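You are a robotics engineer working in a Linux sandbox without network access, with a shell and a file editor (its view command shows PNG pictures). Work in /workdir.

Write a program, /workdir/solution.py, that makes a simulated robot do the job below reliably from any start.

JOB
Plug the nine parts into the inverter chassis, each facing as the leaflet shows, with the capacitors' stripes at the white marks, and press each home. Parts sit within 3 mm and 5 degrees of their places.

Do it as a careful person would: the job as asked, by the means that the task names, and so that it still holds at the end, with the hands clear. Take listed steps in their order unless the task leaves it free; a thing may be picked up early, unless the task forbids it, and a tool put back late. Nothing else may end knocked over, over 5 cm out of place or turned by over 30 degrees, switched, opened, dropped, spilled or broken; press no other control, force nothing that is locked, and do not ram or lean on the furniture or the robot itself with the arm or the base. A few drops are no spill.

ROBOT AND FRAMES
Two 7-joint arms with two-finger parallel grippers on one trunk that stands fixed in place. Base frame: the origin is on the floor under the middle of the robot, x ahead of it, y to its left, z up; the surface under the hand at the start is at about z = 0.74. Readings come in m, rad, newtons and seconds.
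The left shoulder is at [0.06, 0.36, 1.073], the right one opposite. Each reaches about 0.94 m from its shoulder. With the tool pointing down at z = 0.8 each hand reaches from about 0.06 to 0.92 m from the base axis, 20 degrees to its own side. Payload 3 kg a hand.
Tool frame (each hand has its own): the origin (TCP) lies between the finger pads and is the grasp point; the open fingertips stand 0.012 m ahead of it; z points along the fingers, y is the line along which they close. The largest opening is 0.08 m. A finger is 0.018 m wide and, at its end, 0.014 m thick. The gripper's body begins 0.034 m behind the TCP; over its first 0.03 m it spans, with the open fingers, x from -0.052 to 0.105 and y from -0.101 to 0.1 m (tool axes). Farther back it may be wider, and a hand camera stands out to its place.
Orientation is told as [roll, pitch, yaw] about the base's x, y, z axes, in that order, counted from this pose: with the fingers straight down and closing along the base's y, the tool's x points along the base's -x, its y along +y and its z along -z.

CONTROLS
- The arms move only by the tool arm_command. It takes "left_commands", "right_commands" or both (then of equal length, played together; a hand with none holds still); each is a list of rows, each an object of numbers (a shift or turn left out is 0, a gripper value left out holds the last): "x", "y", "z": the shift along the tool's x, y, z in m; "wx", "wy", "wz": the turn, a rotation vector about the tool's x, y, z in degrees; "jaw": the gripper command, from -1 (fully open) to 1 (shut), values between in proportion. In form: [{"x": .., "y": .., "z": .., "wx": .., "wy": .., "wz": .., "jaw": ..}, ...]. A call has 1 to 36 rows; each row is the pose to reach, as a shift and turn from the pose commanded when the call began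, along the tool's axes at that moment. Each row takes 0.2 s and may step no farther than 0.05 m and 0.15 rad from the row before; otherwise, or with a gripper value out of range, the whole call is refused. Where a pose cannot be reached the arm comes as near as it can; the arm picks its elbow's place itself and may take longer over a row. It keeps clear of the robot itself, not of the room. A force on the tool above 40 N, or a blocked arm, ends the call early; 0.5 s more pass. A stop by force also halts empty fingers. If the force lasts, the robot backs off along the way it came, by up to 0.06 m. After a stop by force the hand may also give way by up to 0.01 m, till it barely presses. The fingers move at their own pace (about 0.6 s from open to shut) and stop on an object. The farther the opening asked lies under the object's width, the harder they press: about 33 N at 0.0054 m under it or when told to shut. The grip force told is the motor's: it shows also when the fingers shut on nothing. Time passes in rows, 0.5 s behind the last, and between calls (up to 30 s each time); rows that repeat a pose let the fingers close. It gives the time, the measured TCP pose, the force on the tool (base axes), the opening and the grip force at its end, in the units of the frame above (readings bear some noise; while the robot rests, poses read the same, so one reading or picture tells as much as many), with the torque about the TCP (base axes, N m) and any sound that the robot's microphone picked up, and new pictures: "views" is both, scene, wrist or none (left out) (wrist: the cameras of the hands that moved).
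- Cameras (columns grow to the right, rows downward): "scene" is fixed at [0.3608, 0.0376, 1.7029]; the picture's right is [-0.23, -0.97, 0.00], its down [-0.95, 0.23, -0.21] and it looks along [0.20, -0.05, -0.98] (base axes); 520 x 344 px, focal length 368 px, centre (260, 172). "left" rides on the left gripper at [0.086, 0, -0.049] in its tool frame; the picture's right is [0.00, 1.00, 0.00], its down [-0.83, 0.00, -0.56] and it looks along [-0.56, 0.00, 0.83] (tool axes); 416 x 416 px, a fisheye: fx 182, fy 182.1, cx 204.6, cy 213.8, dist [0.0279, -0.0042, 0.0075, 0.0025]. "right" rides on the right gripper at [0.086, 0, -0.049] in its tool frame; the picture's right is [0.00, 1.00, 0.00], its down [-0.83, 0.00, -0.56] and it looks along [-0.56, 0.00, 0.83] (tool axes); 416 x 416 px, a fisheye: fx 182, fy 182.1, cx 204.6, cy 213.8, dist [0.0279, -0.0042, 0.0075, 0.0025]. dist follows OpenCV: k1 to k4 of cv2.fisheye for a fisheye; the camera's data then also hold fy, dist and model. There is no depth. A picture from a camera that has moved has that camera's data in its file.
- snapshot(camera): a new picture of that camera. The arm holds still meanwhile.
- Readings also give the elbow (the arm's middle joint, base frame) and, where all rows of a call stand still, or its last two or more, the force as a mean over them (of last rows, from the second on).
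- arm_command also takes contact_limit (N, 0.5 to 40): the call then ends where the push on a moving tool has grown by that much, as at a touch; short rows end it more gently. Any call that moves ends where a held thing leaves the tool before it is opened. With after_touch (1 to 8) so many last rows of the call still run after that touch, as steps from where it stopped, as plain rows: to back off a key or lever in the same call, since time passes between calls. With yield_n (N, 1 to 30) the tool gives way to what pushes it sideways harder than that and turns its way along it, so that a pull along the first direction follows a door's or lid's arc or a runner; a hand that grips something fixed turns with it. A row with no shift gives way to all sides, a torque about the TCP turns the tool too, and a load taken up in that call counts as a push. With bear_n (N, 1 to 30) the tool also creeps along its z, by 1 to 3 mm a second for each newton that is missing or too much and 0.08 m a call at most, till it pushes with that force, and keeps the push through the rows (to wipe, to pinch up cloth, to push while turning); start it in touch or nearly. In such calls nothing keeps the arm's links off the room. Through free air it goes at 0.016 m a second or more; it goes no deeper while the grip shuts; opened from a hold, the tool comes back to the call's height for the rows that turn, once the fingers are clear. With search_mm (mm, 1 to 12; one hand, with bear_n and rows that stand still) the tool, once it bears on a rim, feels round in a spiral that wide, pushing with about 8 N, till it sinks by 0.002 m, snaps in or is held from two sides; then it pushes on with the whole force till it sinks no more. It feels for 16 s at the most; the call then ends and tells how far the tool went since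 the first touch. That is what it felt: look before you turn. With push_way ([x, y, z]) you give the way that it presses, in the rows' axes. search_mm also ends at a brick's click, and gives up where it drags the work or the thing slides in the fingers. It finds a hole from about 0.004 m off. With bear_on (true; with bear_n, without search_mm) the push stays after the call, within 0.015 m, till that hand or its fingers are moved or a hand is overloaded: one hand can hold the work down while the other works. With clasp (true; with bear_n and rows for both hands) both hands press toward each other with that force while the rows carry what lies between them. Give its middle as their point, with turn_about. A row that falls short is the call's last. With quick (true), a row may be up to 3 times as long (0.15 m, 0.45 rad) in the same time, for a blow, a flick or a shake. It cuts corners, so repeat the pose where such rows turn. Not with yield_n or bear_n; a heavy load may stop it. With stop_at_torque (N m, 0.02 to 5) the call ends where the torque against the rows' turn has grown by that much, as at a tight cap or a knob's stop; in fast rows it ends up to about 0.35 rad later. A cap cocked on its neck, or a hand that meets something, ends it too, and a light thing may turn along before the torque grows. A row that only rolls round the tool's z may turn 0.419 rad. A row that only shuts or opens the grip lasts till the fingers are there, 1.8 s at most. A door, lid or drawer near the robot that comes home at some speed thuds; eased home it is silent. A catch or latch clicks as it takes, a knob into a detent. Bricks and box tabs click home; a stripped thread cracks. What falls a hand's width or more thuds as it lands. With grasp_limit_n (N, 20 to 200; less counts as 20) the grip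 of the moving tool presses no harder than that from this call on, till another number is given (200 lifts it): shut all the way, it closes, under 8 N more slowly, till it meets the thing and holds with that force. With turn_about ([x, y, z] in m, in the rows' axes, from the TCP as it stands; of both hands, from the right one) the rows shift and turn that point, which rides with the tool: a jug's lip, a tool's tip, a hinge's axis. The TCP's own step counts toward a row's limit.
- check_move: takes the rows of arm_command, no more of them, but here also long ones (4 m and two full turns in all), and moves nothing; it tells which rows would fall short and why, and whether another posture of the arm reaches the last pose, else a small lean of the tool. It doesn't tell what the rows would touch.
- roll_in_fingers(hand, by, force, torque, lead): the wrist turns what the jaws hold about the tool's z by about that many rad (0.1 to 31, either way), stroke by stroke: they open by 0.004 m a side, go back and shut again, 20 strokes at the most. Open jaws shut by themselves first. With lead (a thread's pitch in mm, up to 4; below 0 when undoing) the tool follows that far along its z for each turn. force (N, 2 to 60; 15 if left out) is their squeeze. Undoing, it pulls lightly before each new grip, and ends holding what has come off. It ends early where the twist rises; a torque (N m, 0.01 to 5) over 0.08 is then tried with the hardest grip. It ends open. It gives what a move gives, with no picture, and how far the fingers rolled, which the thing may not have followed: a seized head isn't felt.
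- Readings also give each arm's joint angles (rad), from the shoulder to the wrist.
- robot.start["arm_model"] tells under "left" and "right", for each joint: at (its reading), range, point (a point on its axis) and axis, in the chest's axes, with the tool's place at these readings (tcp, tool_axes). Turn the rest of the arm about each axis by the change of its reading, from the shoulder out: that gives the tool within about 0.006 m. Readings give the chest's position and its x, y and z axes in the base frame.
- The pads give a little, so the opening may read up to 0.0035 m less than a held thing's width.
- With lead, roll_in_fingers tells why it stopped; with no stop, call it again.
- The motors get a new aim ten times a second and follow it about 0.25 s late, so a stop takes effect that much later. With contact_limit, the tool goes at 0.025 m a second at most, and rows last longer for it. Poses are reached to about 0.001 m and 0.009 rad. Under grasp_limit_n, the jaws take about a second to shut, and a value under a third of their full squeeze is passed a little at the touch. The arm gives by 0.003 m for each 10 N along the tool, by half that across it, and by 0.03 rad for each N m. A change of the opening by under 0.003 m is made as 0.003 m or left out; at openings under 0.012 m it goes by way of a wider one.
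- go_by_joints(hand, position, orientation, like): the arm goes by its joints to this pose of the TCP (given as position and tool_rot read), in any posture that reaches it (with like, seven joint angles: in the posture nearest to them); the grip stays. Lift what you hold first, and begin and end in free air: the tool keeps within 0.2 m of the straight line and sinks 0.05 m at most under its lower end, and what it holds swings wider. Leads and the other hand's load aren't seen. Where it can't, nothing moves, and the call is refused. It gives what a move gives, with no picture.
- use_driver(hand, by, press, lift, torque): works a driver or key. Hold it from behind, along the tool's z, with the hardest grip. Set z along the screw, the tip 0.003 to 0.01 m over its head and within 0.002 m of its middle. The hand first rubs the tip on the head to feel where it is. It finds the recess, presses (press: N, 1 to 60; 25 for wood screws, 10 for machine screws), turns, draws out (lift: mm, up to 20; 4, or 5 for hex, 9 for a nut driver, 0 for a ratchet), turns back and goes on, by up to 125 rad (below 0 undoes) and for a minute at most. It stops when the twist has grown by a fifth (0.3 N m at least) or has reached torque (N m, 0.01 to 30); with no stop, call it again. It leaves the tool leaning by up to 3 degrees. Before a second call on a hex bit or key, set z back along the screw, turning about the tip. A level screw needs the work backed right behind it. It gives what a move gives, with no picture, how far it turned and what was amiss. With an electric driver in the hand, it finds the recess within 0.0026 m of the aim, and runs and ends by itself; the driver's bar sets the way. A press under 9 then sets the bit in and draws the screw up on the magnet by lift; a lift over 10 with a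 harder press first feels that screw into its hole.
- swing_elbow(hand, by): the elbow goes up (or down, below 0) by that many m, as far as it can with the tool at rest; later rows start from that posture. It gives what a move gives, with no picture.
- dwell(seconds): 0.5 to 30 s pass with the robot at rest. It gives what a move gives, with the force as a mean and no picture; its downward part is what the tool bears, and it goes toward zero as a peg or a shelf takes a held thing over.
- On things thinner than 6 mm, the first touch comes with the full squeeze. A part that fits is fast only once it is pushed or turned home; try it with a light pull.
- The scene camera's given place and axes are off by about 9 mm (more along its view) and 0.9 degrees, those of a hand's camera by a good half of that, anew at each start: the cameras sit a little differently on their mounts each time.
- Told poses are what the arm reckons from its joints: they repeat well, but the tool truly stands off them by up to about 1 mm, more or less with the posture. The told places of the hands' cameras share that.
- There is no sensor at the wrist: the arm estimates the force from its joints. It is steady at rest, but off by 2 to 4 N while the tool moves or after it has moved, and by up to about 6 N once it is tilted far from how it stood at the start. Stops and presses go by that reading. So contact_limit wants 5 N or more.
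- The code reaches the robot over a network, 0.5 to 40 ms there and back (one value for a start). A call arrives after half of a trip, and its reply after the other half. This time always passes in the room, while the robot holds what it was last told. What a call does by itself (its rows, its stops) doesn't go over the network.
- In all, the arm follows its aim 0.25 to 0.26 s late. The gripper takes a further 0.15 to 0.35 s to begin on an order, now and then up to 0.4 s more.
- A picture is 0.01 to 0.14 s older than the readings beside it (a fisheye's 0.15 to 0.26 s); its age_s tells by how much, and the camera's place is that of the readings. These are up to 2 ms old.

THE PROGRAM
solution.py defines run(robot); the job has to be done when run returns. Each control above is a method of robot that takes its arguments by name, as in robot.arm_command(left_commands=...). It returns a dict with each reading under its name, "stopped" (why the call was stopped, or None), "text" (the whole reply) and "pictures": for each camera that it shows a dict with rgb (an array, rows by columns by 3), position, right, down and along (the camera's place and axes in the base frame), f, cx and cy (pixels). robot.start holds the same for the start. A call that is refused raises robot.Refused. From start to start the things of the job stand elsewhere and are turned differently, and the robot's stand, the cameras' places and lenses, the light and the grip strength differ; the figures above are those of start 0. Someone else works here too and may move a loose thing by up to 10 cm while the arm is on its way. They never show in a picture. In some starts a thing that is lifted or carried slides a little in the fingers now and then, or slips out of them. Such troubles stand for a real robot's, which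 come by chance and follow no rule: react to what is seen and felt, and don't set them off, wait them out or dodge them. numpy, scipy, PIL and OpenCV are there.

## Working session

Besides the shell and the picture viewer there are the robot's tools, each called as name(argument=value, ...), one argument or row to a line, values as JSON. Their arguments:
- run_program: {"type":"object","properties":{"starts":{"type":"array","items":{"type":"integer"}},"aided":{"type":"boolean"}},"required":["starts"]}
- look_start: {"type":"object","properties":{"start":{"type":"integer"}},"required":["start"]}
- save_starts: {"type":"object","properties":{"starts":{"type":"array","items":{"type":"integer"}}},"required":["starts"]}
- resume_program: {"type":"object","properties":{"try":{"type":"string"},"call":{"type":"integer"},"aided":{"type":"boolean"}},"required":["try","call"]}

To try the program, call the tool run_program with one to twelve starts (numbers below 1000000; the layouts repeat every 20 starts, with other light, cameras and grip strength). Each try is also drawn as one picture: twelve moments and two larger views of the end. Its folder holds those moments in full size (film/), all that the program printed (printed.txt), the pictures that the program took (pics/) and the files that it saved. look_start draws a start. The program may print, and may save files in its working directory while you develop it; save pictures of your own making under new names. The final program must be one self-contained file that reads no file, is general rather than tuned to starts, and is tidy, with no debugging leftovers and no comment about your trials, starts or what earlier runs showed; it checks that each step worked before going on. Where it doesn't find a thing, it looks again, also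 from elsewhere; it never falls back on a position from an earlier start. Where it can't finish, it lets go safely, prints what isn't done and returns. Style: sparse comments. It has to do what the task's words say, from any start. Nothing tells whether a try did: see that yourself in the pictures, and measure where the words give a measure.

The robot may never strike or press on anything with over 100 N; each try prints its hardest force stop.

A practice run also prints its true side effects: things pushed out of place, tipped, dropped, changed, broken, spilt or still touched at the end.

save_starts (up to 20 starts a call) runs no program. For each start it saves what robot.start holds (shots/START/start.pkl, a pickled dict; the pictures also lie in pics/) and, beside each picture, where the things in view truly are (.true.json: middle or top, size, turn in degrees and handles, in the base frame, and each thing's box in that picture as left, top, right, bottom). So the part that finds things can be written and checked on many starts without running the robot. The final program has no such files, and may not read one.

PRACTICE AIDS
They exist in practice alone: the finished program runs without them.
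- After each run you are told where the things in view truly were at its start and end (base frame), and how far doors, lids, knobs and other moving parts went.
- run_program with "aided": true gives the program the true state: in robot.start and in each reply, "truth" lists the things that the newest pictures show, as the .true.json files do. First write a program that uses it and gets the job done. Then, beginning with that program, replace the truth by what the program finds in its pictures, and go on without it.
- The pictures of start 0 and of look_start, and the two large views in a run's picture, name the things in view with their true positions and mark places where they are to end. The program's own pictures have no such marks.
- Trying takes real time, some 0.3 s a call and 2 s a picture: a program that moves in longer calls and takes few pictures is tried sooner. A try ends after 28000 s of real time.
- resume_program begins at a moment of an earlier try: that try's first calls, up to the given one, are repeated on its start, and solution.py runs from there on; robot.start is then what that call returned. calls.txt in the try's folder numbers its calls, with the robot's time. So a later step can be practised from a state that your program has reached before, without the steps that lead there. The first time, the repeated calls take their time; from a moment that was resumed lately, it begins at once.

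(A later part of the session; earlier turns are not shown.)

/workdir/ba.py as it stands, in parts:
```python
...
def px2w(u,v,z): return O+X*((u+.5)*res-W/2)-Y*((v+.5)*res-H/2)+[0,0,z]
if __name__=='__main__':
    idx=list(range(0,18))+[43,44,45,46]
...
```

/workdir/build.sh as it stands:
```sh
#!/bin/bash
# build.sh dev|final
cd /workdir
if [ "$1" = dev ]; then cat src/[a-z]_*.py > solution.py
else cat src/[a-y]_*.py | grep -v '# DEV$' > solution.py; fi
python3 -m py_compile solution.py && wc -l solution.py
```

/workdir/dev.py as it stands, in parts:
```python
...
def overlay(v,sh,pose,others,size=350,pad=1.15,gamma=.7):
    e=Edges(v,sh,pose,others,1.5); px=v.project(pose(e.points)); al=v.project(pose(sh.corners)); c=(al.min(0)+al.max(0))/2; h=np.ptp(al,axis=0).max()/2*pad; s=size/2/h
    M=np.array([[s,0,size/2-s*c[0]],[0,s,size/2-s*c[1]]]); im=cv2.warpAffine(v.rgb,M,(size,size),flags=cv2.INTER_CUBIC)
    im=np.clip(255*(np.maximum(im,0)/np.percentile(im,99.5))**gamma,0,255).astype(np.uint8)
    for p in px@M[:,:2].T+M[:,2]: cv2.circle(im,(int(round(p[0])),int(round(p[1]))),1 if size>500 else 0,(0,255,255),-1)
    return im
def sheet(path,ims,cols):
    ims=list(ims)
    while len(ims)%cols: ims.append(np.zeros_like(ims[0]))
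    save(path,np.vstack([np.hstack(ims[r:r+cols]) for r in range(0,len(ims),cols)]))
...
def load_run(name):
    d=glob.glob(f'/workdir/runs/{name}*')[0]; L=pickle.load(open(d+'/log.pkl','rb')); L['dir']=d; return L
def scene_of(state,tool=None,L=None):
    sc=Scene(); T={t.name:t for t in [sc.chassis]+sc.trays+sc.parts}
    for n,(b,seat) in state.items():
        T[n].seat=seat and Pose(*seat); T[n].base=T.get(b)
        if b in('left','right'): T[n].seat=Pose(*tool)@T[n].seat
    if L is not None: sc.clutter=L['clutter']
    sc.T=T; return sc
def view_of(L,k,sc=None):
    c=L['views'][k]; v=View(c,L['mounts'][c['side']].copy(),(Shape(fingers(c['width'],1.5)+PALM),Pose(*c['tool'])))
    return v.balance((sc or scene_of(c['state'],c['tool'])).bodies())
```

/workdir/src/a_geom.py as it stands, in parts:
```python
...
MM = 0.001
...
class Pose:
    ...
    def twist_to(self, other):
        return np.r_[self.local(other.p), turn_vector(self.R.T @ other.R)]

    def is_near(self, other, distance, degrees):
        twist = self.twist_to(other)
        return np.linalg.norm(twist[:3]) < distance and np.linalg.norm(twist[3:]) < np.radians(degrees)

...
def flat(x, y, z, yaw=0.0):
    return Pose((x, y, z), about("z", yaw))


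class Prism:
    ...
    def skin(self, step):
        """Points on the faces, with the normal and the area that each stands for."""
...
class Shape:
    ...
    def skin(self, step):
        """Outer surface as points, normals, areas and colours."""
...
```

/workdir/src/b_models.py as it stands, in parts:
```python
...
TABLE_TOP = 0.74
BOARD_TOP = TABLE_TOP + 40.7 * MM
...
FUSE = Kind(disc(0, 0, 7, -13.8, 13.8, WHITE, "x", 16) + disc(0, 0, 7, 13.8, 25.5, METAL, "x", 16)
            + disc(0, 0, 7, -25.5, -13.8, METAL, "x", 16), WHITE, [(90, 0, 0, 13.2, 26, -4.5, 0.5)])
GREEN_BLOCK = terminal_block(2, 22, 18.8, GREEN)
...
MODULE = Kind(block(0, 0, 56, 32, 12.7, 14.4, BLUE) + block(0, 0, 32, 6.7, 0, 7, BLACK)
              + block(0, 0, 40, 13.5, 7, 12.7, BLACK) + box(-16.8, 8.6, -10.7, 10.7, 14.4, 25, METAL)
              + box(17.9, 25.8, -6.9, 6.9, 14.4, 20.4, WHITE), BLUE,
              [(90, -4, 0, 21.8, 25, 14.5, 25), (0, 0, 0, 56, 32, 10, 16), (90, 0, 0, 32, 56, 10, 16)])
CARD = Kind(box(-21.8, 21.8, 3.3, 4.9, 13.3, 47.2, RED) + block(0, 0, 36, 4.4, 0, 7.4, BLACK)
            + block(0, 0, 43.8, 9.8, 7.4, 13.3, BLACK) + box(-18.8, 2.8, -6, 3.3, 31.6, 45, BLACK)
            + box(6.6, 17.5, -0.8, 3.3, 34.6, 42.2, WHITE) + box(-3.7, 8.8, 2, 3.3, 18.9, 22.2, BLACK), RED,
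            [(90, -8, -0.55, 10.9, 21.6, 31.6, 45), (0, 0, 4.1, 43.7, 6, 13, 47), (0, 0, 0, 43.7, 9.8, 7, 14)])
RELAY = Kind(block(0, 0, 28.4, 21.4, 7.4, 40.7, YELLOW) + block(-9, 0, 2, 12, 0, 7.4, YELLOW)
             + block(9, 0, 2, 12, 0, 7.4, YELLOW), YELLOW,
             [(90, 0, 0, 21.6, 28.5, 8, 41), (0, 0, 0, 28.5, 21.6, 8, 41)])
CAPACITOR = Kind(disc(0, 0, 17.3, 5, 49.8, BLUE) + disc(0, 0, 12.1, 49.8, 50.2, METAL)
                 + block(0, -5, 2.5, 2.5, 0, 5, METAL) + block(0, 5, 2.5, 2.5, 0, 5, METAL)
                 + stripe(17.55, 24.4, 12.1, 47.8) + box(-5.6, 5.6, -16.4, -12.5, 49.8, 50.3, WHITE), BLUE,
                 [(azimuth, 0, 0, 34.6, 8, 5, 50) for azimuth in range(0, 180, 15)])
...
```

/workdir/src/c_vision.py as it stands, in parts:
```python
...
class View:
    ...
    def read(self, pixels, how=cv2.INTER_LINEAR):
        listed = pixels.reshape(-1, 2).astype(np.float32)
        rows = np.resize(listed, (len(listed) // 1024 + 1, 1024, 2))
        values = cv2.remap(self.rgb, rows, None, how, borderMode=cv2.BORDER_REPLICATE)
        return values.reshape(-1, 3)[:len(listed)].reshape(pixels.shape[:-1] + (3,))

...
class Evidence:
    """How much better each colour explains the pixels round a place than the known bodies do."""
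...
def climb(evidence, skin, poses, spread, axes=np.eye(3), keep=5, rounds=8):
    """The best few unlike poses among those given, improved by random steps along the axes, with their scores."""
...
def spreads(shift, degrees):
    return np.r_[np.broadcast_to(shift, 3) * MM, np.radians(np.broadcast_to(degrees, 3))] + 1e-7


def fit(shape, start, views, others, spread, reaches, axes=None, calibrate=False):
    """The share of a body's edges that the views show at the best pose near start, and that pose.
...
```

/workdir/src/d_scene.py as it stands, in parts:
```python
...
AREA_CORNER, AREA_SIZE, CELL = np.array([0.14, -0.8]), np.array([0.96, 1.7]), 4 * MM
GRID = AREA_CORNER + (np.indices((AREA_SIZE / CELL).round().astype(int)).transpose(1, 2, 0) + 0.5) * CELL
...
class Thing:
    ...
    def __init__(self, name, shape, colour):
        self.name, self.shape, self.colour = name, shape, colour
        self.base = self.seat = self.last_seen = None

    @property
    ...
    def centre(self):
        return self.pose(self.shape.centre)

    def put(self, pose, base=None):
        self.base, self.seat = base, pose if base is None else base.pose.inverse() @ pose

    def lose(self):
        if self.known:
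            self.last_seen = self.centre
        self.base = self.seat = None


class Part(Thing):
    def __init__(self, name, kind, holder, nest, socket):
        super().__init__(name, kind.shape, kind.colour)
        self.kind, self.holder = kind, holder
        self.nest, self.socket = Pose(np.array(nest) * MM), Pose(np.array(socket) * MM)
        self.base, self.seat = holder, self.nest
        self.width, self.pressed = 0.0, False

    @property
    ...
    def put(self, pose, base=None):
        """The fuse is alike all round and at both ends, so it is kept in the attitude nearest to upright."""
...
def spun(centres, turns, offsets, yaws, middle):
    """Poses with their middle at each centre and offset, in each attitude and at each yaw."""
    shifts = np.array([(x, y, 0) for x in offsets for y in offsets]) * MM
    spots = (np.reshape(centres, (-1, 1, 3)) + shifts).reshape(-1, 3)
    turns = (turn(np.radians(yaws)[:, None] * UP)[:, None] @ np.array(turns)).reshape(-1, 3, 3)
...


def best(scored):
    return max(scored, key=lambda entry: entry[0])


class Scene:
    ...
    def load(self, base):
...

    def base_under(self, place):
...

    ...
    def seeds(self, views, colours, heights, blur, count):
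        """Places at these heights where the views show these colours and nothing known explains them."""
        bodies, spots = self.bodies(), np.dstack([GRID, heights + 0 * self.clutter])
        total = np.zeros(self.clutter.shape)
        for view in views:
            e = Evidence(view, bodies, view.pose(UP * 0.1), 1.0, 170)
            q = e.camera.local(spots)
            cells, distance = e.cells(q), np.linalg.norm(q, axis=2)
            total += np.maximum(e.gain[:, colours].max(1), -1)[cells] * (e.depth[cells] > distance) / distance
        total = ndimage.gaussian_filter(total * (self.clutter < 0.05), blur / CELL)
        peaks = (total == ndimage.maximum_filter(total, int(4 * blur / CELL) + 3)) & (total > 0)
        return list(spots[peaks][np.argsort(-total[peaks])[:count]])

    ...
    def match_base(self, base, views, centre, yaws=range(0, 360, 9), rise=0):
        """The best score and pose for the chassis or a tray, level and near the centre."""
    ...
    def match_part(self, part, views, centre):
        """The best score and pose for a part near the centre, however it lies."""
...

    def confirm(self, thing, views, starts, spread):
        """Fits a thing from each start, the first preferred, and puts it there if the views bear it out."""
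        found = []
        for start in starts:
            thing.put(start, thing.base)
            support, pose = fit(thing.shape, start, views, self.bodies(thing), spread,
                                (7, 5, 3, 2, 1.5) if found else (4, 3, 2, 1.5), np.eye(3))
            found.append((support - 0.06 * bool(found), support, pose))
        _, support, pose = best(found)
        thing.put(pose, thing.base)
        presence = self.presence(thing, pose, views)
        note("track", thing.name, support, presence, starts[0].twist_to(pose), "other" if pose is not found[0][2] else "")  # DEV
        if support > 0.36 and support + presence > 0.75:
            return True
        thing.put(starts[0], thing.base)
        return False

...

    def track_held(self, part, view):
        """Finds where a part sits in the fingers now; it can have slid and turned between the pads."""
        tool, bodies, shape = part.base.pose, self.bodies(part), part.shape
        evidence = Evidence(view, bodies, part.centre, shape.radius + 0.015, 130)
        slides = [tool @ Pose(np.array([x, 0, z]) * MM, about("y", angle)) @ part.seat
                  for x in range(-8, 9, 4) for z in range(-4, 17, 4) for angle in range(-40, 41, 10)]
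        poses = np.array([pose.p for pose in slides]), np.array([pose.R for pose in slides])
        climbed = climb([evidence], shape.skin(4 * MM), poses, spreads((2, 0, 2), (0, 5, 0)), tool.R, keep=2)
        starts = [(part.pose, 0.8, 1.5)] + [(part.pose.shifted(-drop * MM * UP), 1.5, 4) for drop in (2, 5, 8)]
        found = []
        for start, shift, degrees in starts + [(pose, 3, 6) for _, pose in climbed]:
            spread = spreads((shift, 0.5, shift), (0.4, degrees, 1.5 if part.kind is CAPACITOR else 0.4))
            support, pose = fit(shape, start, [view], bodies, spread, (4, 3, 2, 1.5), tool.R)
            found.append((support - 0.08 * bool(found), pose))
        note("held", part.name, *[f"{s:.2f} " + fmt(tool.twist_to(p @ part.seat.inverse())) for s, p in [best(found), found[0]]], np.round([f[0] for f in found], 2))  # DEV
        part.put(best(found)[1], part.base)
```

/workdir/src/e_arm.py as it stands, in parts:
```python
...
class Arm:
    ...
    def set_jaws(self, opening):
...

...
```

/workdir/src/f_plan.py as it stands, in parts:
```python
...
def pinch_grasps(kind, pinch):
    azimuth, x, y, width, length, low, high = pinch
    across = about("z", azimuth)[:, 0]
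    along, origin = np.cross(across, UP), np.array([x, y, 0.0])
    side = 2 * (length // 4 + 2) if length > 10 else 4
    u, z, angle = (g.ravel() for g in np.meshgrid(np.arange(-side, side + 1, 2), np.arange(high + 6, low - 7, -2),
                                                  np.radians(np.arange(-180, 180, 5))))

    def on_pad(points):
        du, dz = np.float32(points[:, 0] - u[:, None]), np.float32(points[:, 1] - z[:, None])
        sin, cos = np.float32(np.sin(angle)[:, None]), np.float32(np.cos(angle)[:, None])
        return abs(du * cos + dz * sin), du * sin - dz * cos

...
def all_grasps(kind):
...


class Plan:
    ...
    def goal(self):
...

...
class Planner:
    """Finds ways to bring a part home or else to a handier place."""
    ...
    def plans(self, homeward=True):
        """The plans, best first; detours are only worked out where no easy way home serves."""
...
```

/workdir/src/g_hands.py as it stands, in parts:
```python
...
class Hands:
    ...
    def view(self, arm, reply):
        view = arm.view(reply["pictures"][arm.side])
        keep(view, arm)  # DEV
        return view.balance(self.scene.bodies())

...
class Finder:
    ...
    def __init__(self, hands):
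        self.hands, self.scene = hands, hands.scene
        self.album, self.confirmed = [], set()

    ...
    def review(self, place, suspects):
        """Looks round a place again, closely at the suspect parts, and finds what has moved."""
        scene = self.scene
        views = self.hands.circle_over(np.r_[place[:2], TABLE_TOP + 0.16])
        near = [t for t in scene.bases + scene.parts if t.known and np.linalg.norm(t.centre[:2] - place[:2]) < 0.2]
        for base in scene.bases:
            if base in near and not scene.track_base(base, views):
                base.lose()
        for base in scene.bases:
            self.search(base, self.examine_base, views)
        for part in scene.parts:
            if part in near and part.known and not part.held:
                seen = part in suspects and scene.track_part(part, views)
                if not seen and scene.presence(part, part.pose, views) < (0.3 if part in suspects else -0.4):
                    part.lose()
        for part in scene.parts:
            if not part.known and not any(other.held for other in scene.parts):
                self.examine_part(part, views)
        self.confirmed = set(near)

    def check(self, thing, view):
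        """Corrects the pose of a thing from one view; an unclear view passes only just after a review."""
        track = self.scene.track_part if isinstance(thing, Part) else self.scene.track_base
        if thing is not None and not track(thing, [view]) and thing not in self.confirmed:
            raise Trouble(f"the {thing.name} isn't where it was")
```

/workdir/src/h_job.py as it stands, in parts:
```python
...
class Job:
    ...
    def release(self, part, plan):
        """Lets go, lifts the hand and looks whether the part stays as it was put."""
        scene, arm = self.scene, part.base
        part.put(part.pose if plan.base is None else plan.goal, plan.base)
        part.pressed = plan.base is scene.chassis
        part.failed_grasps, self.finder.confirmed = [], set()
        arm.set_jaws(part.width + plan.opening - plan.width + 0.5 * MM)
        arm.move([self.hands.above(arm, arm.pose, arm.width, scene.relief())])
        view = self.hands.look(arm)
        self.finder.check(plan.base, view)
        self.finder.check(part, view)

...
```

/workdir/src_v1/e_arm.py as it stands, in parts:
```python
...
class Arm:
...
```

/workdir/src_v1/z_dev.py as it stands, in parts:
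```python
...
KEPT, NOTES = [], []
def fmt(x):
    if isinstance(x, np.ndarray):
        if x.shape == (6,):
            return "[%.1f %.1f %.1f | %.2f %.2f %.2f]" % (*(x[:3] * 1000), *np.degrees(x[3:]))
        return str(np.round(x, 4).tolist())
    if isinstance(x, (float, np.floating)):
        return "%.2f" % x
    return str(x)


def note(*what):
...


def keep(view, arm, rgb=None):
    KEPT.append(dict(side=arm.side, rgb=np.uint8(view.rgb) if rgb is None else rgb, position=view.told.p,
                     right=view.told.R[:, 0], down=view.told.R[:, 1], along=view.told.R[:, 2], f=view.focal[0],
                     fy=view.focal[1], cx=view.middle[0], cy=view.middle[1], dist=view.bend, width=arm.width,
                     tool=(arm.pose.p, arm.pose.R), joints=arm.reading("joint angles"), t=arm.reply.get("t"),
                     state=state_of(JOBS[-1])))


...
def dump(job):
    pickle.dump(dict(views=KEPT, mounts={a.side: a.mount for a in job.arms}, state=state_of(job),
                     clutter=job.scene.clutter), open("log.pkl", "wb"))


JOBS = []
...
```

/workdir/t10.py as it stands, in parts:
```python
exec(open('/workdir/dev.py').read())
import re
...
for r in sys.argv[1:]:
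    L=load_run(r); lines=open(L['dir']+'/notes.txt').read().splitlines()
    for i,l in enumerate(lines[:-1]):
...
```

```bash
cd /workdir && python3 - <<'E'
p='src/d_scene.py'; s=open(p).read()
s=s.replace('''        self.base = self.seat = self.last_seen = None
''','''        self.base = self.seat = None
        self.last_seen, self.ruled_out = np.array([0.5, 0.0, TABLE_TOP]), []
''')
s=s.replace('''        self.width, self.pressed = 0.0, False
''','''        self.undisturbed, self.pressed = True, False
        self.width, self.reseats, self.failed_grasps = 0.0, 0, []
''')
s=s.replace('''        total = ndimage.gaussian_filter(total * (self.clutter < 0.05), blur / CELL)
''','''        likely = np.where(self.clutter > 0, 0.25, 1) * (self.clutter < 0.05) * (GRID[..., 0] < 0.9)
        total = ndimage.gaussian_filter(total * likely, blur / CELL)
''')
a=s.index('    def confirm('); b=s.index('    def track_held(')
s=s[:a]+'''    def confirm(self, thing, views, starts, spread, leeway=0.0):
        """Fits a thing from each start, the first preferred, and puts it there if the views bear it out."""
        found = []
        for start in starts:
            thing.put(start, thing.base)
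            support, pose = fit(thing.shape, start, views, self.bodies(thing), spread,
                                (7, 5, 3, 2, 1.5) if found else (4, 3, 2, 1.5), np.eye(3))
            found.append((support - 0.06 * bool(found), support, pose))
        _, support, pose = best(found)
        thing.put(pose, thing.base)
        presence = self.presence(thing, pose, views)
        note("track", thing.name, support, presence, starts[0].twist_to(pose), "other" if pose is not found[0][2] else "")  # DEV
        if thing in self.bases:
            needed = 0.36 if presence > 0.4 else 0.47
        else:
            needed = max(0.46, 0.75 - presence)
        if support + leeway <= needed:
            thing.put(starts[0], thing.base)
        return support + leeway > needed

    def track_base(self, base, views, leeway=0.0):
        """Corrects the pose of the chassis or a tray; false if it isn't near where it was."""
        start = flat(*base.pose.p[:2], BOARD_TOP if base is self.chassis else TABLE_TOP, base.pose.yaw)
        rough = self.match_base(base, views, start.p, [start.yaw])[1]
        return self.confirm(base, views, [start, rough], spreads((3, 3, 0.7), (0.15, 0.15, 2)), leeway)

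    def track_part(self, part, views, leeway=0.0):
        """Corrects the pose of a part; false if it isn't near where it was."""
        shape, bodies = part.shape, self.bodies(part)
        evidence = [Evidence(view, bodies, part.centre, shape.radius + 0.02, 90) for view in views]
        poses = spun(part.centre, [part.pose.R], range(-12, 13, 4), (-15, 0, 15), shape.centre)
        rough = climb(evidence, shape.skin(4 * MM), poses, spreads((2, 2, 0), (0, 0, 6)), keep=1)[0][1]
        if part.undisturbed:
            spread = spreads((1.0, 1.0, 0.3), 0.4)
        else:
            spread = spreads((1.5, 1.5, 1.0 if part.base is self.chassis else 0.5), (1.2, 1.2, 3))
        return self.confirm(part, views, [part.pose, rough], spread, leeway)

    def identify(self, part, views):
        """Finds how a part lies where it is supposed to be; false, and the part unknown, if it isn't there."""
        pose = self.match_part(part, views, part.centre)[1]
        part.put(pose, self.base_under(pose(part.shape.centre)))
        if not self.confirm(part, views, [part.pose], spreads(1, 3)):
            part.base = part.seat = None
            return False
        part.undisturbed = False
        self.clutter[(np.linalg.norm(GRID - part.centre[:2], axis=2) < 0.06) & (self.clutter < 0.05)] = 0
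        return True

'''+s[b:]
open(p,'w').write(s)

p='src/g_hands.py'; s=open(p).read()
s=s.replace("self.album, self.confirmed = [], set()","self.album, self.leeway = [], 0.0")
s=s.replace("        self.confirmed = set(near)\n","        self.leeway = 0.15\n")
s=s.replace('''        """Corrects the pose of a thing from one view; an unclear view passes only just after a review."""''','''        """Corrects the pose of a thing from one view, which may be less clear just after a review."""''')
s=s.replace("not track(thing, [view]) and thing not in self.confirmed:","not track(thing, [view], self.leeway):")
s=s.replace("keep(view, arm)  # DEV","keep(view, arm, reply['pictures'][arm.side]['rgb'])  # DEV")
open(p,'w').write(s)

p='src/h_job.py'; s=open(p).read()
s=s.replace("part.failed_grasps, self.finder.confirmed = [], set()","part.failed_grasps, self.finder.leeway = [], 0.0")
s=s.replace("arm.set_jaws(part.width + plan.opening - plan.width + 0.5 * MM)","arm.set_jaws(plan.opening + 0.5 * MM * part.held)".replace(" + 0.5 * MM * part.held",""))
open(p,'w').write(s)

p='src/z_dev.py'; s=open(p).read()
s=s.replace("if x.shape == (6,):","if x.shape == (6,) and abs(x[:3]).max() < 0.2:")
s=s.replace("def keep(view, arm, rgb=None):","def keep(view, arm, rgb):").replace("rgb=np.uint8(view.rgb) if rgb is None else rgb","rgb=rgb")
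s=s.replace("for a in job.arms}","for a in job.hands.arms}")
s+='''
SABOTAGE = {}
_run = run


def sabotage(job, part, moment):
    todo = SABOTAGE.get((part.name, moment))
    if todo:
        todo.pop(0)(job, part)


def run(robot):
    try:
        _run(robot)
    finally:
        note("end", robot.snapshot(camera="scene").get("t"))
        dump(JOBS[-1])
'''
open(p,'w').write(s)
E
grep -n "set_jaws" src/h_job.py; ./build.sh dev
cat > brief.py <<'E'
import sys,glob,re
for r in sys.argv[1:]:
    for d in sorted(glob.glob(f'/workdir/runs/{r}*')):
        try: lines=open(d+'/notes.txt').read().splitlines()
        except Exception as e: print(e); continue
        print('==',d.split('/')[-1],lines[-1][7:40])
        for l in lines:
            w=l.split(); k=w[2]; show=False
            nums=[float(x) for x in re.findall(r'-?\d+\.\d+',' '.join(w[3:]))]
            if k in('TROUBLE','refused','found','EVENT'): show=True
            elif k=='calibrate': show=nums[0]<0.55
            elif k=='miss': show=max(map(abs,nums[:3]))>2.5 or max(map(abs,nums[3:]))>1.5
            elif k=='check': show='every row' not in l
            elif k=='plan': show=' chassis ' not in l or nums[0]>7
            elif k=='press': show='snap' not in l
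            elif k=='plug': show='True' not in l or max(map(abs,nums[:3]))>2.2 or max(map(abs,nums[3:6]))>2.5
            elif k=='nest': show=-0.6<nums[0]<0.5
            elif k=='held': show=nums[0]<0.5 or max(map(abs,nums[1:4]))>2 or max(map(abs,nums[4:7]))>3.5
            elif k=='track':
                if 'chassis' in l or 'tray' in l: show=nums[0]<0.48 or nums[1]<0.3 or (max(map(abs,nums[2:5]))>3.2)
                else: show=nums[0]<0.52 or nums[0]+nums[1]<1.0 or max(map(abs,nums[2:5]))>2.2 or max(map(abs,nums[5:8]))>3
            if show: print(l[7:190])
E
cat > p1.py <<'E'
exec(open('/workdir/dev.py').read())
class FakeRobot: start=pickle.load(open('/workdir/shots/0/start.pkl','rb'))
ARMS=[Arm(FakeRobot,s) for s in('left','right')]
def show(part,pl):
    pick,place=part.pose@pl.grasp,pl.goal@pl.grasp
    return f"{pl.arm.side} cost {pl.cost:.1f} g{np.round(pl.grasp.p*1000,1)} lean {180-pick.tilt:.0f}/{180-place.tilt:.0f} w{pl.width*1000:.1f}/{pl.opening*1000:.1f} -> {pl.base and pl.base.name} tilt {pl.goal.tilt:.0f}"
if __name__=='__main__':
    for k in (FUSE,GREEN_BLOCK,MODULE,CARD,RELAY,CAPACITOR):
        t=time.time(); g=all_grasps(k); print(len(g),round(time.time()-t,1),'rests',[round(Pose(R=r).tilt) for r in k.rests],'steady',[round(Pose(R=r).tilt) for r in k.steady])
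    for r in sys.argv[1:]:
        L=load_run(r); lines=open(L['dir']+'/notes.txt').read().splitlines()
        k=[int(l.split()[1][1:]) for l in lines if ' plan fuse' in l][0]+1
        sc=scene_of(L['views'][k]['state'],L['views'][k]['tool'],L); print(r)
        for part in sc.parts:
            for step in range(4):
                t=time.time(); pl=next(Planner(sc,ARMS,part).plans(),None)
                print('  ',part.name,pl and show(part,pl),round(time.time()-t,1))
                if pl is None: break
                part.put(pl.goal,pl.base)
                if pl.base is sc.chassis: break
E
OMP_NUM_THREADS=1 python3 p1.py 011_start21 011_start23
```

```text
37:        arm.set_jaws(0)
87:        arm.set_jaws(plan.opening)
1725 solution.py
36240 0.1 rests [0, 22, 22, 45, 45, 67, 67, 90, 90, 90, 90, 112, 112, 135, 135, 157, 157, 180] steady [0, 22, 22, 45, 45, 67, 67, 90, 90, 90, 90, 112, 112, 135, 135, 157, 157, 180]
117160 0.1 rests [0, 89, 90, 90, 90, 178] steady [0, 89, 90, 90, 90, 178]
96332 0.1 rests [0, 45, 45, 90, 90, 90, 90, 117, 117, 180] steady [0, 45, 45, 117, 117, 180]
71012 0.0 rests [0, 87, 90, 90, 90, 167] steady [87, 90, 90, 90, 167]
166624 0.1 rests [0, 90, 90, 90, 90, 180] steady [0, 90, 90, 90, 90, 180]
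353844 0.2 rests [0, 17, 17, 24, 24, 25, 25, 25, 25, 25, 25, 88, 88, 89, 89, 90, 90, 90, 90, 90, 90, 90, 90, 90, 90, 90, 90, 90, 90, 90, 90, 90, 90, 90, 90, 90, 178] steady [17, 17, 88, 88, 89, 89, 90, 90, 90, 90, 90, 90, 90, 90, 90, 90, 90, 90, 90, 90, 90, 90, 90, 90, 90, 178]
011_start21
   fuse left cost 3.1 g[0.  0.  9.5] lean 0/0 w13.2/23.2 -> chassis tilt 0 0.5
   green terminal block right cost 16.0 g[ 7.9 -0.  30.3] lean 50/40 w16.0/26.0 -> None tilt 0 1.8
   green terminal block left cost 1.2 g[ 0.  0. 25.] lean 0/0 w16.0/26.0 -> chassis tilt 0 2.2
   orange terminal block left cost 3.7 g[ 0.  -0.8 26.9] lean 15/15 w32.2/42.2 -> chassis tilt 0 2.1
   control module left cost 4.9 g[ 0.   5.3 20.7] lean 18/25 w56.0/66.0 -> chassis tilt 0 0.7
   first driver card left cost 2.7 g[-2.  -0.6 42. ] lean 0/0 w10.9/20.9 -> chassis tilt 0 1.4
   second driver card left cost 3.1 g[-2.5 -0.6 42. ] lean 10/10 w10.9/20.9 -> chassis tilt 0 1.6
   relay left cost 1.7 g[ 0.  -0.5 34. ] lean 10/10 w28.5/38.5 -> chassis tilt 0 3.1
   first capacitor left cost 2.1 g[ 0.  0. 43.] lean 0/0 w34.6/44.6 -> chassis tilt 0 5.7
   second capacitor left cost 2.1 g[ 0.  0. 43.] lean 0/0 w34.6/44.6 -> chassis tilt 0 6.2
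011_start23
   fuse left cost 3.1 g[0.  0.  9.5] lean 0/0 w13.2/23.2 -> chassis tilt 0 0.4
   green terminal block left cost 20.9 g[  0.  -13.7  30.5] lean 53/35 w22.0/32.0 -> None tilt 0 0.9
   green terminal block left cost 1.2 g[ 0.  0. 25.] lean 0/0 w16.0/26.0 -> chassis tilt 0 2.0
   orange terminal block right cost 1.6 g[-2.  0. 25.] lean 0/0 w16.0/26.0 -> chassis tilt 0 1.7
   control module left cost 4.5 g[ 0.  -3.  20.8] lean 23/20 w56.0/66.0 -> chassis tilt 0 0.7
   first driver card right cost 2.6 g[-2.  -0.6 42. ] lean 0/0 w10.9/20.9 -> chassis tilt 0 1.3
   second driver card right cost 2.6 g[-2.  -0.6 42. ] lean 0/0 w10.9/20.9 -> chassis tilt 0 1.5
   relay right cost 1.3 g[ 0.  0. 34.] lean 0/0 w28.5/38.5 -> chassis tilt 0 2.7
   first capacitor left cost 2.1 g[ 0.  0. 43.] lean 0/0 w34.6/44.6 -> chassis tilt 0 5.6
   second capacitor left cost 2.2 g[ 0.  0. 43.] lean 0/0 w34.6/44.6 -> chassis tilt 0 5.8
```

```bash
cd /workdir && sed -i 's/side = 2 \* (length \/\/ 4 + 2) if length > 10 else 4/side = 2 * (length \/\/ 4 + 2) if length > 10 else 2/' src/f_plan.py && ./build.sh dev
```

```text
1725 solution.py
```

run_program(
  starts=[43,41],
)

```text
start 43: the program ran to its end; ended at 459 s after 193 calls; force stops 0; side effects: none; picture: runs/014_start43/film.png
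truly, at the start (base frame, m): inverter chassis middle [0.557, -0.04, 0.768], turned 7.0 degrees; link capacitor middle [0.694, 0.263, 0.772], turned -93.0 degrees; link capacitor middle [0.69, 0.187, 0.772], turned -93.0 degrees; green terminal block middle [0.565, 0.24, 0.753], turned 137.0 degrees; cartridge fuse middle [0.594, 0.2, 0.76], turned -93.0 degrees; yellow relay middle [0.7, -0.21, 0.767], turned -90.0 degrees; orange terminal block middle [0.7, -0.29, 0.761], turned -90.0 degrees; driver card middle [0.639, -0.21, 0.77], turned -90.0 degrees; driver card middle [0.639, -0.29, 0.77], turned -90.0 degrees; control module middle [0.512, -0.235, 0.751], turned 96.0 degrees; capacitor tray middle [0.642, 0.228, 0.749], turned -93.0 degrees; module tray middle [0.64, -0.25, 0.747], turned -90.0 degrees; green banana plug middle [0.822, 0.246, 0.751], turned -90.0 degrees; green banana plug middle [0.822, 0.286, 0.751], turned -90.0 degrees; black banana plug middle [0.822, 0.322, 0.751], turned -90.0 degrees
truly, at the end (base frame, m): inverter chassis middle [0.556, -0.041, 0.768], turned 7.0 degrees; link capacitor middle [0.527, 0.001, 0.806], turned 6.0 degrees; link capacitor middle [0.47, -0.006, 0.806], turned 6.0 degrees; green terminal block middle [0.475, -0.104, 0.795], turned 8.0 degrees; cartridge fuse middle [0.486, -0.056, 0.792], turned 7.0 degrees; yellow relay middle [0.584, 0.01, 0.802], turned 7.0 degrees; orange terminal block middle [0.638, 0.017, 0.795], turned 7.0 degrees; driver card middle [0.564, -0.043, 0.805], turned 7.0 degrees; driver card middle [0.63, -0.035, 0.805], turned 7.0 degrees; control module middle [0.554, -0.092, 0.793], turned 7.0 degrees
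All nine parts are home.

start 41: the program ran to its end; ended at 508 s after 211 calls; force stops 0; side effects: none; picture: runs/014_start41/film.png
truly, at the start (base frame, m): inverter chassis middle [0.615, 0.153, 0.768], turned 23.0 degrees; link capacitor middle [0.69, 0.418, 0.772], turned -90.0 degrees; link capacitor middle [0.69, 0.342, 0.772], turned -90.0 degrees; green terminal block middle [0.498, 0.314, 0.751], turned 37.0 degrees; cartridge fuse middle [0.594, 0.35, 0.76], turned -90.0 degrees; yellow relay middle [0.682, -0.043, 0.767], turned -92.0 degrees; orange terminal block middle [0.679, -0.123, 0.761], turned -92.0 degrees; driver card middle [0.622, -0.041, 0.77], turned -92.0 degrees; driver card middle [0.619, -0.121, 0.77], turned -92.0 degrees; control module middle [0.557, -0.031, 0.756], turned -124.0 degrees; module tray middle [0.621, -0.081, 0.747], turned -92.0 degrees; capacitor tray middle [0.64, 0.38, 0.749], turned -90.0 degrees; yellow banana plug middle [0.822, -0.116, 0.751], turned -90.0 degrees; yellow banana plug middle [0.822, -0.156, 0.751], turned -90.0 degrees; blue banana plug middle [0.822, -0.192, 0.751], turned -90.0 degrees; blue banana plug middle [0.822, -0.232, 0.751], turned -90.0 degrees
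truly, at the end (base frame, m): inverter chassis middle [0.614, 0.153, 0.768], turned 22.0 degrees; link capacitor middle [0.574, 0.187, 0.806], turned 22.0 degrees; link capacitor middle [0.521, 0.165, 0.806], turned 21.0 degrees; green terminal block middle [0.551, 0.072, 0.795], turned 23.0 degrees; cartridge fuse middle [0.549, 0.12, 0.792], turned 22.0 degrees; yellow relay middle [0.628, 0.21, 0.802], turned 22.0 degrees; orange terminal block middle [0.677, 0.231, 0.795], turned 22.0 degrees; driver card middle [0.622, 0.153, 0.805], turned 22.0 degrees; driver card middle [0.683, 0.178, 0.805], turned 22.0 degrees; control module middle [0.625, 0.104, 0.794], turned 23.0 degrees; capacitor tray middle [0.64, 0.38, 0.749], turned -90.0 degrees
green terminal block: the green terminal block isn't where it was
All nine parts are home.
```

```bash
cd /workdir && python3 brief.py 014 && cp -r src src_v2
```

```text
== 014_start41 v61 end None
v20 found green terminal block [0.4978, 0.3139, 0.7515] -101.22 90.10
v23 found control module [0.5571, -0.0312, 0.7565] -124.21 42.79
v26 plan green terminal block right 15.76 [0.0059, -0.0, 0.0303] 50.10 40.00 16.00 26.00 None [0.398, 0.034, 0.74] 0.00
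v27 track green terminal block 0.35 0.97 [0.1 -0.8 1.6 | -0.59 -0.08 -0.07] 
v27 TROUBLE green terminal block the green terminal block isn't where it was
v30 plan green terminal block right 16.56 [0.0105, -0.0, 0.0237] 34.54 55.00 16.00 26.00 None [0.398, 0.034, 0.74] 0.00
v38 held orange terminal block 0.60 [-4.3 0.6 4.3 | 0.23 4.85 -0.01] 0.56 [0.3 0.3 1.3 | 0.22 0.08 -0.06] [0.56, 0.51, 0.55, 0.09, 0.54, 0.6]
v44 track first driver card 0.61 0.35 [-0.6 0.1 -0.0 | 0.01 -0.21 0.17] 
== 014_start43 v56 end None
v20 found green terminal block [0.5645, 0.2398, 0.7532] 136.64 89.63
v23 found control module [0.5121, -0.2347, 0.751] 94.76 42.68
v26 plan green terminal block right 20.23 [0.0, -0.0145, 0.0257] 34.76 55.00 22.00 27.00 None [0.402, 0.15, 0.74] 0.00
```

View /workdir/runs/014_start43/film.png

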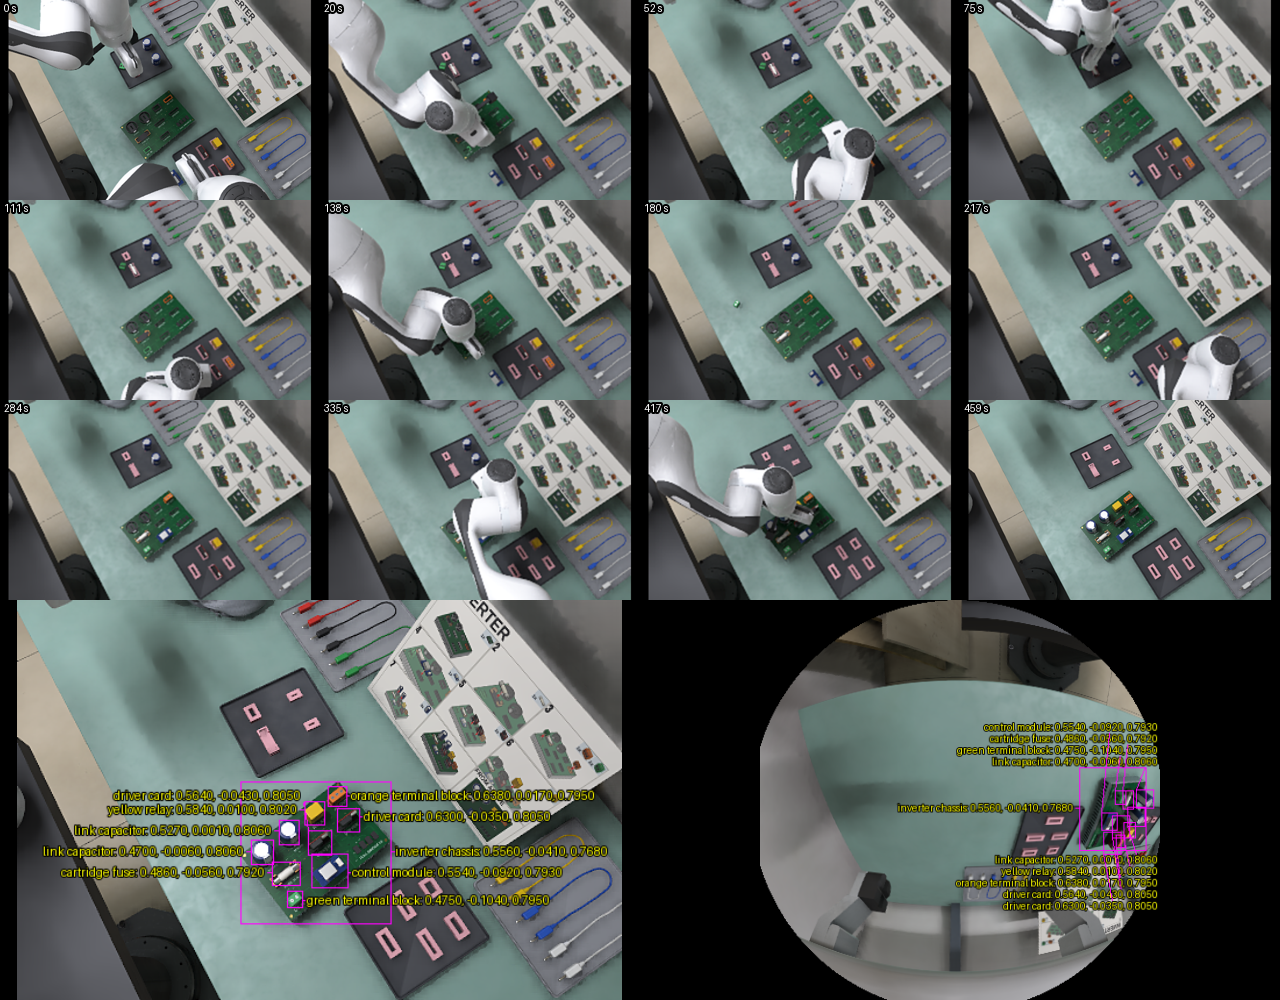

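```bash
cd /workdir && cat > ov.py <<'E'
# ov.py OUT RUN:view:part ... overlays with the state before and after that view
exec(open('/workdir/dev.py').read())
ims=[]
for a in sys.argv[2:]:
    r,k,name=a.split(':'); k=int(k); L=load_run(r); c=L['views'][k]
    sc=scene_of(c['state'],c['tool']); v=view_of(L,k,sc); name=[n for n in sc.T if name in n][0]; t=sc.T[name]
    if c['state'][name][0] in('left','right'):
        t.base=type('A',(Arm,),{'pose':Pose(*c['tool']),'__init__':lambda s:None})(); t.seat=Pose(*c['state'][name][1])
    ims.append(overlay(v,t.shape,t.pose,sc.bodies(t),400,1.5))
    if t in sc.bases: sc.track_base(t,[v],1)
    elif t.held: sc.track_held(t,v)
    else:
        if t.base is not None: sc.track_base(t.base,[v],1)
        t.undisturbed=t.base is t.holder and t.nest.is_near(t.seat,3*MM,5); sc.track_part(t,[v],1)
    print(NOTES[-1][7:]); ims.append(overlay(v,t.shape,t.pose,sc.bodies(t),400,1.5))
sheet('/workdir/v/'+sys.argv[1]+'.png',ims,4 if len(ims)>2 else 2)
E
grep -n -A3 "v38 \|v27 \|v39 " runs/014_start41/notes.txt | cut -c1-200 | head -30; OMP_NUM_THREADS=1 python3 ov.py a 014_start41:27:green 014_start41:31:green 014_start41:38:orange 014_start41:39:orange
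```

```text
45:  24.4 v27 track green terminal block 0.35 0.97 [0.1 -0.8 1.6 | -0.59 -0.08 -0.07] 
46:  24.4 v27 TROUBLE green terminal block the green terminal block isn't where it was
47-  25.0 v30 track capacitor tray 0.77 1.00 [0.4 -0.3 0.6 | -0.13 -0.21 -0.04] 
48-  25.1 v30 track green terminal block 0.70 0.98 [-0.1 -0.1 0.1 | -0.33 0.55 0.55] 
49-  26.7 v30 plan green terminal block right 16.56 [0.0105, -0.0, 0.0237] 34.54 55.00 16.00 26.00 None [0.398, 0.034, 0.74] 0.00
--
70:  32.3 v38 track chassis 0.82 0.90 [0.3 -0.0 0.7 | -0.10 0.07 0.17] 
71:  32.4 v38 held orange terminal block 0.60 [-4.3 0.6 4.3 | 0.23 4.85 -0.01] 0.56 [0.3 0.3 1.3 | 0.22 0.08 -0.06] [0.56, 0.51, 0.55, 0.09, 0.54, 0.6]
72:  32.7 v39 track chassis 0.80 0.88 [-0.2 0.6 0.2 | -0.06 0.04 -0.02] 
73:  32.9 v39 held orange terminal block 0.70 [0.6 0.1 0.3 | -0.01 -3.17 0.07] 0.70 [0.6 0.1 0.3 | -0.01 -3.17 0.07] [0.7, 0.61, 0.31, 0.31, 0.62, 0.32]
74:  32.9 v39 press 30 300.30 snap [1.0, -0.5, 2.0] stopped in row 6 (left hand): it sank and bears again, or is held from two sides; the commanded pose is now the measured one
75:  32.9 v39 plug orange terminal block True [0.6 -1.5 -1.7 | -0.11 -0.20 0.27]
76-  33.1 v40 track chassis 0.79 0.92 [0.1 -0.2 0.6 | -0.04 0.06 0.01] 
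77-  33.2 v40 track orange terminal block 0.79 0.96 [0.3 0.7 -0.6 | -0.04 0.45 0.76] 
78-  34.0 v40 plan control module left 5.51 [0.0, 0.0073, 0.0207] 17.81 25.04 56.00 66.00 chassis [0.6263, 0.1032, 0.7821] 0.07
v-1 track green terminal block 0.35 0.97 [0.1 -0.8 1.6 | -0.59 -0.08 -0.07] 
v-1 track green terminal block 0.92 0.74 [0.1 0.7 0.3 | 0.28 0.56 0.11] 
v-1 held orange terminal block 0.62 [-4.5 0.6 4.5 | 0.21 5.06 0.02] 0.56 [0.3 0.3 1.3 | 0.22 0.08 -0.06] [0.56, 0.51, 0.56, 0.09, 0.53, 0.62]
v-1 held orange terminal block 0.70 [0.6 0.1 0.3 | -0.01 -3.17 0.07] 0.70 [0.6 0.1 0.3 | -0.01 -3.17 0.07] [0.7, 0.63, 0.36, 0.31, 0.62, 0.59]
```

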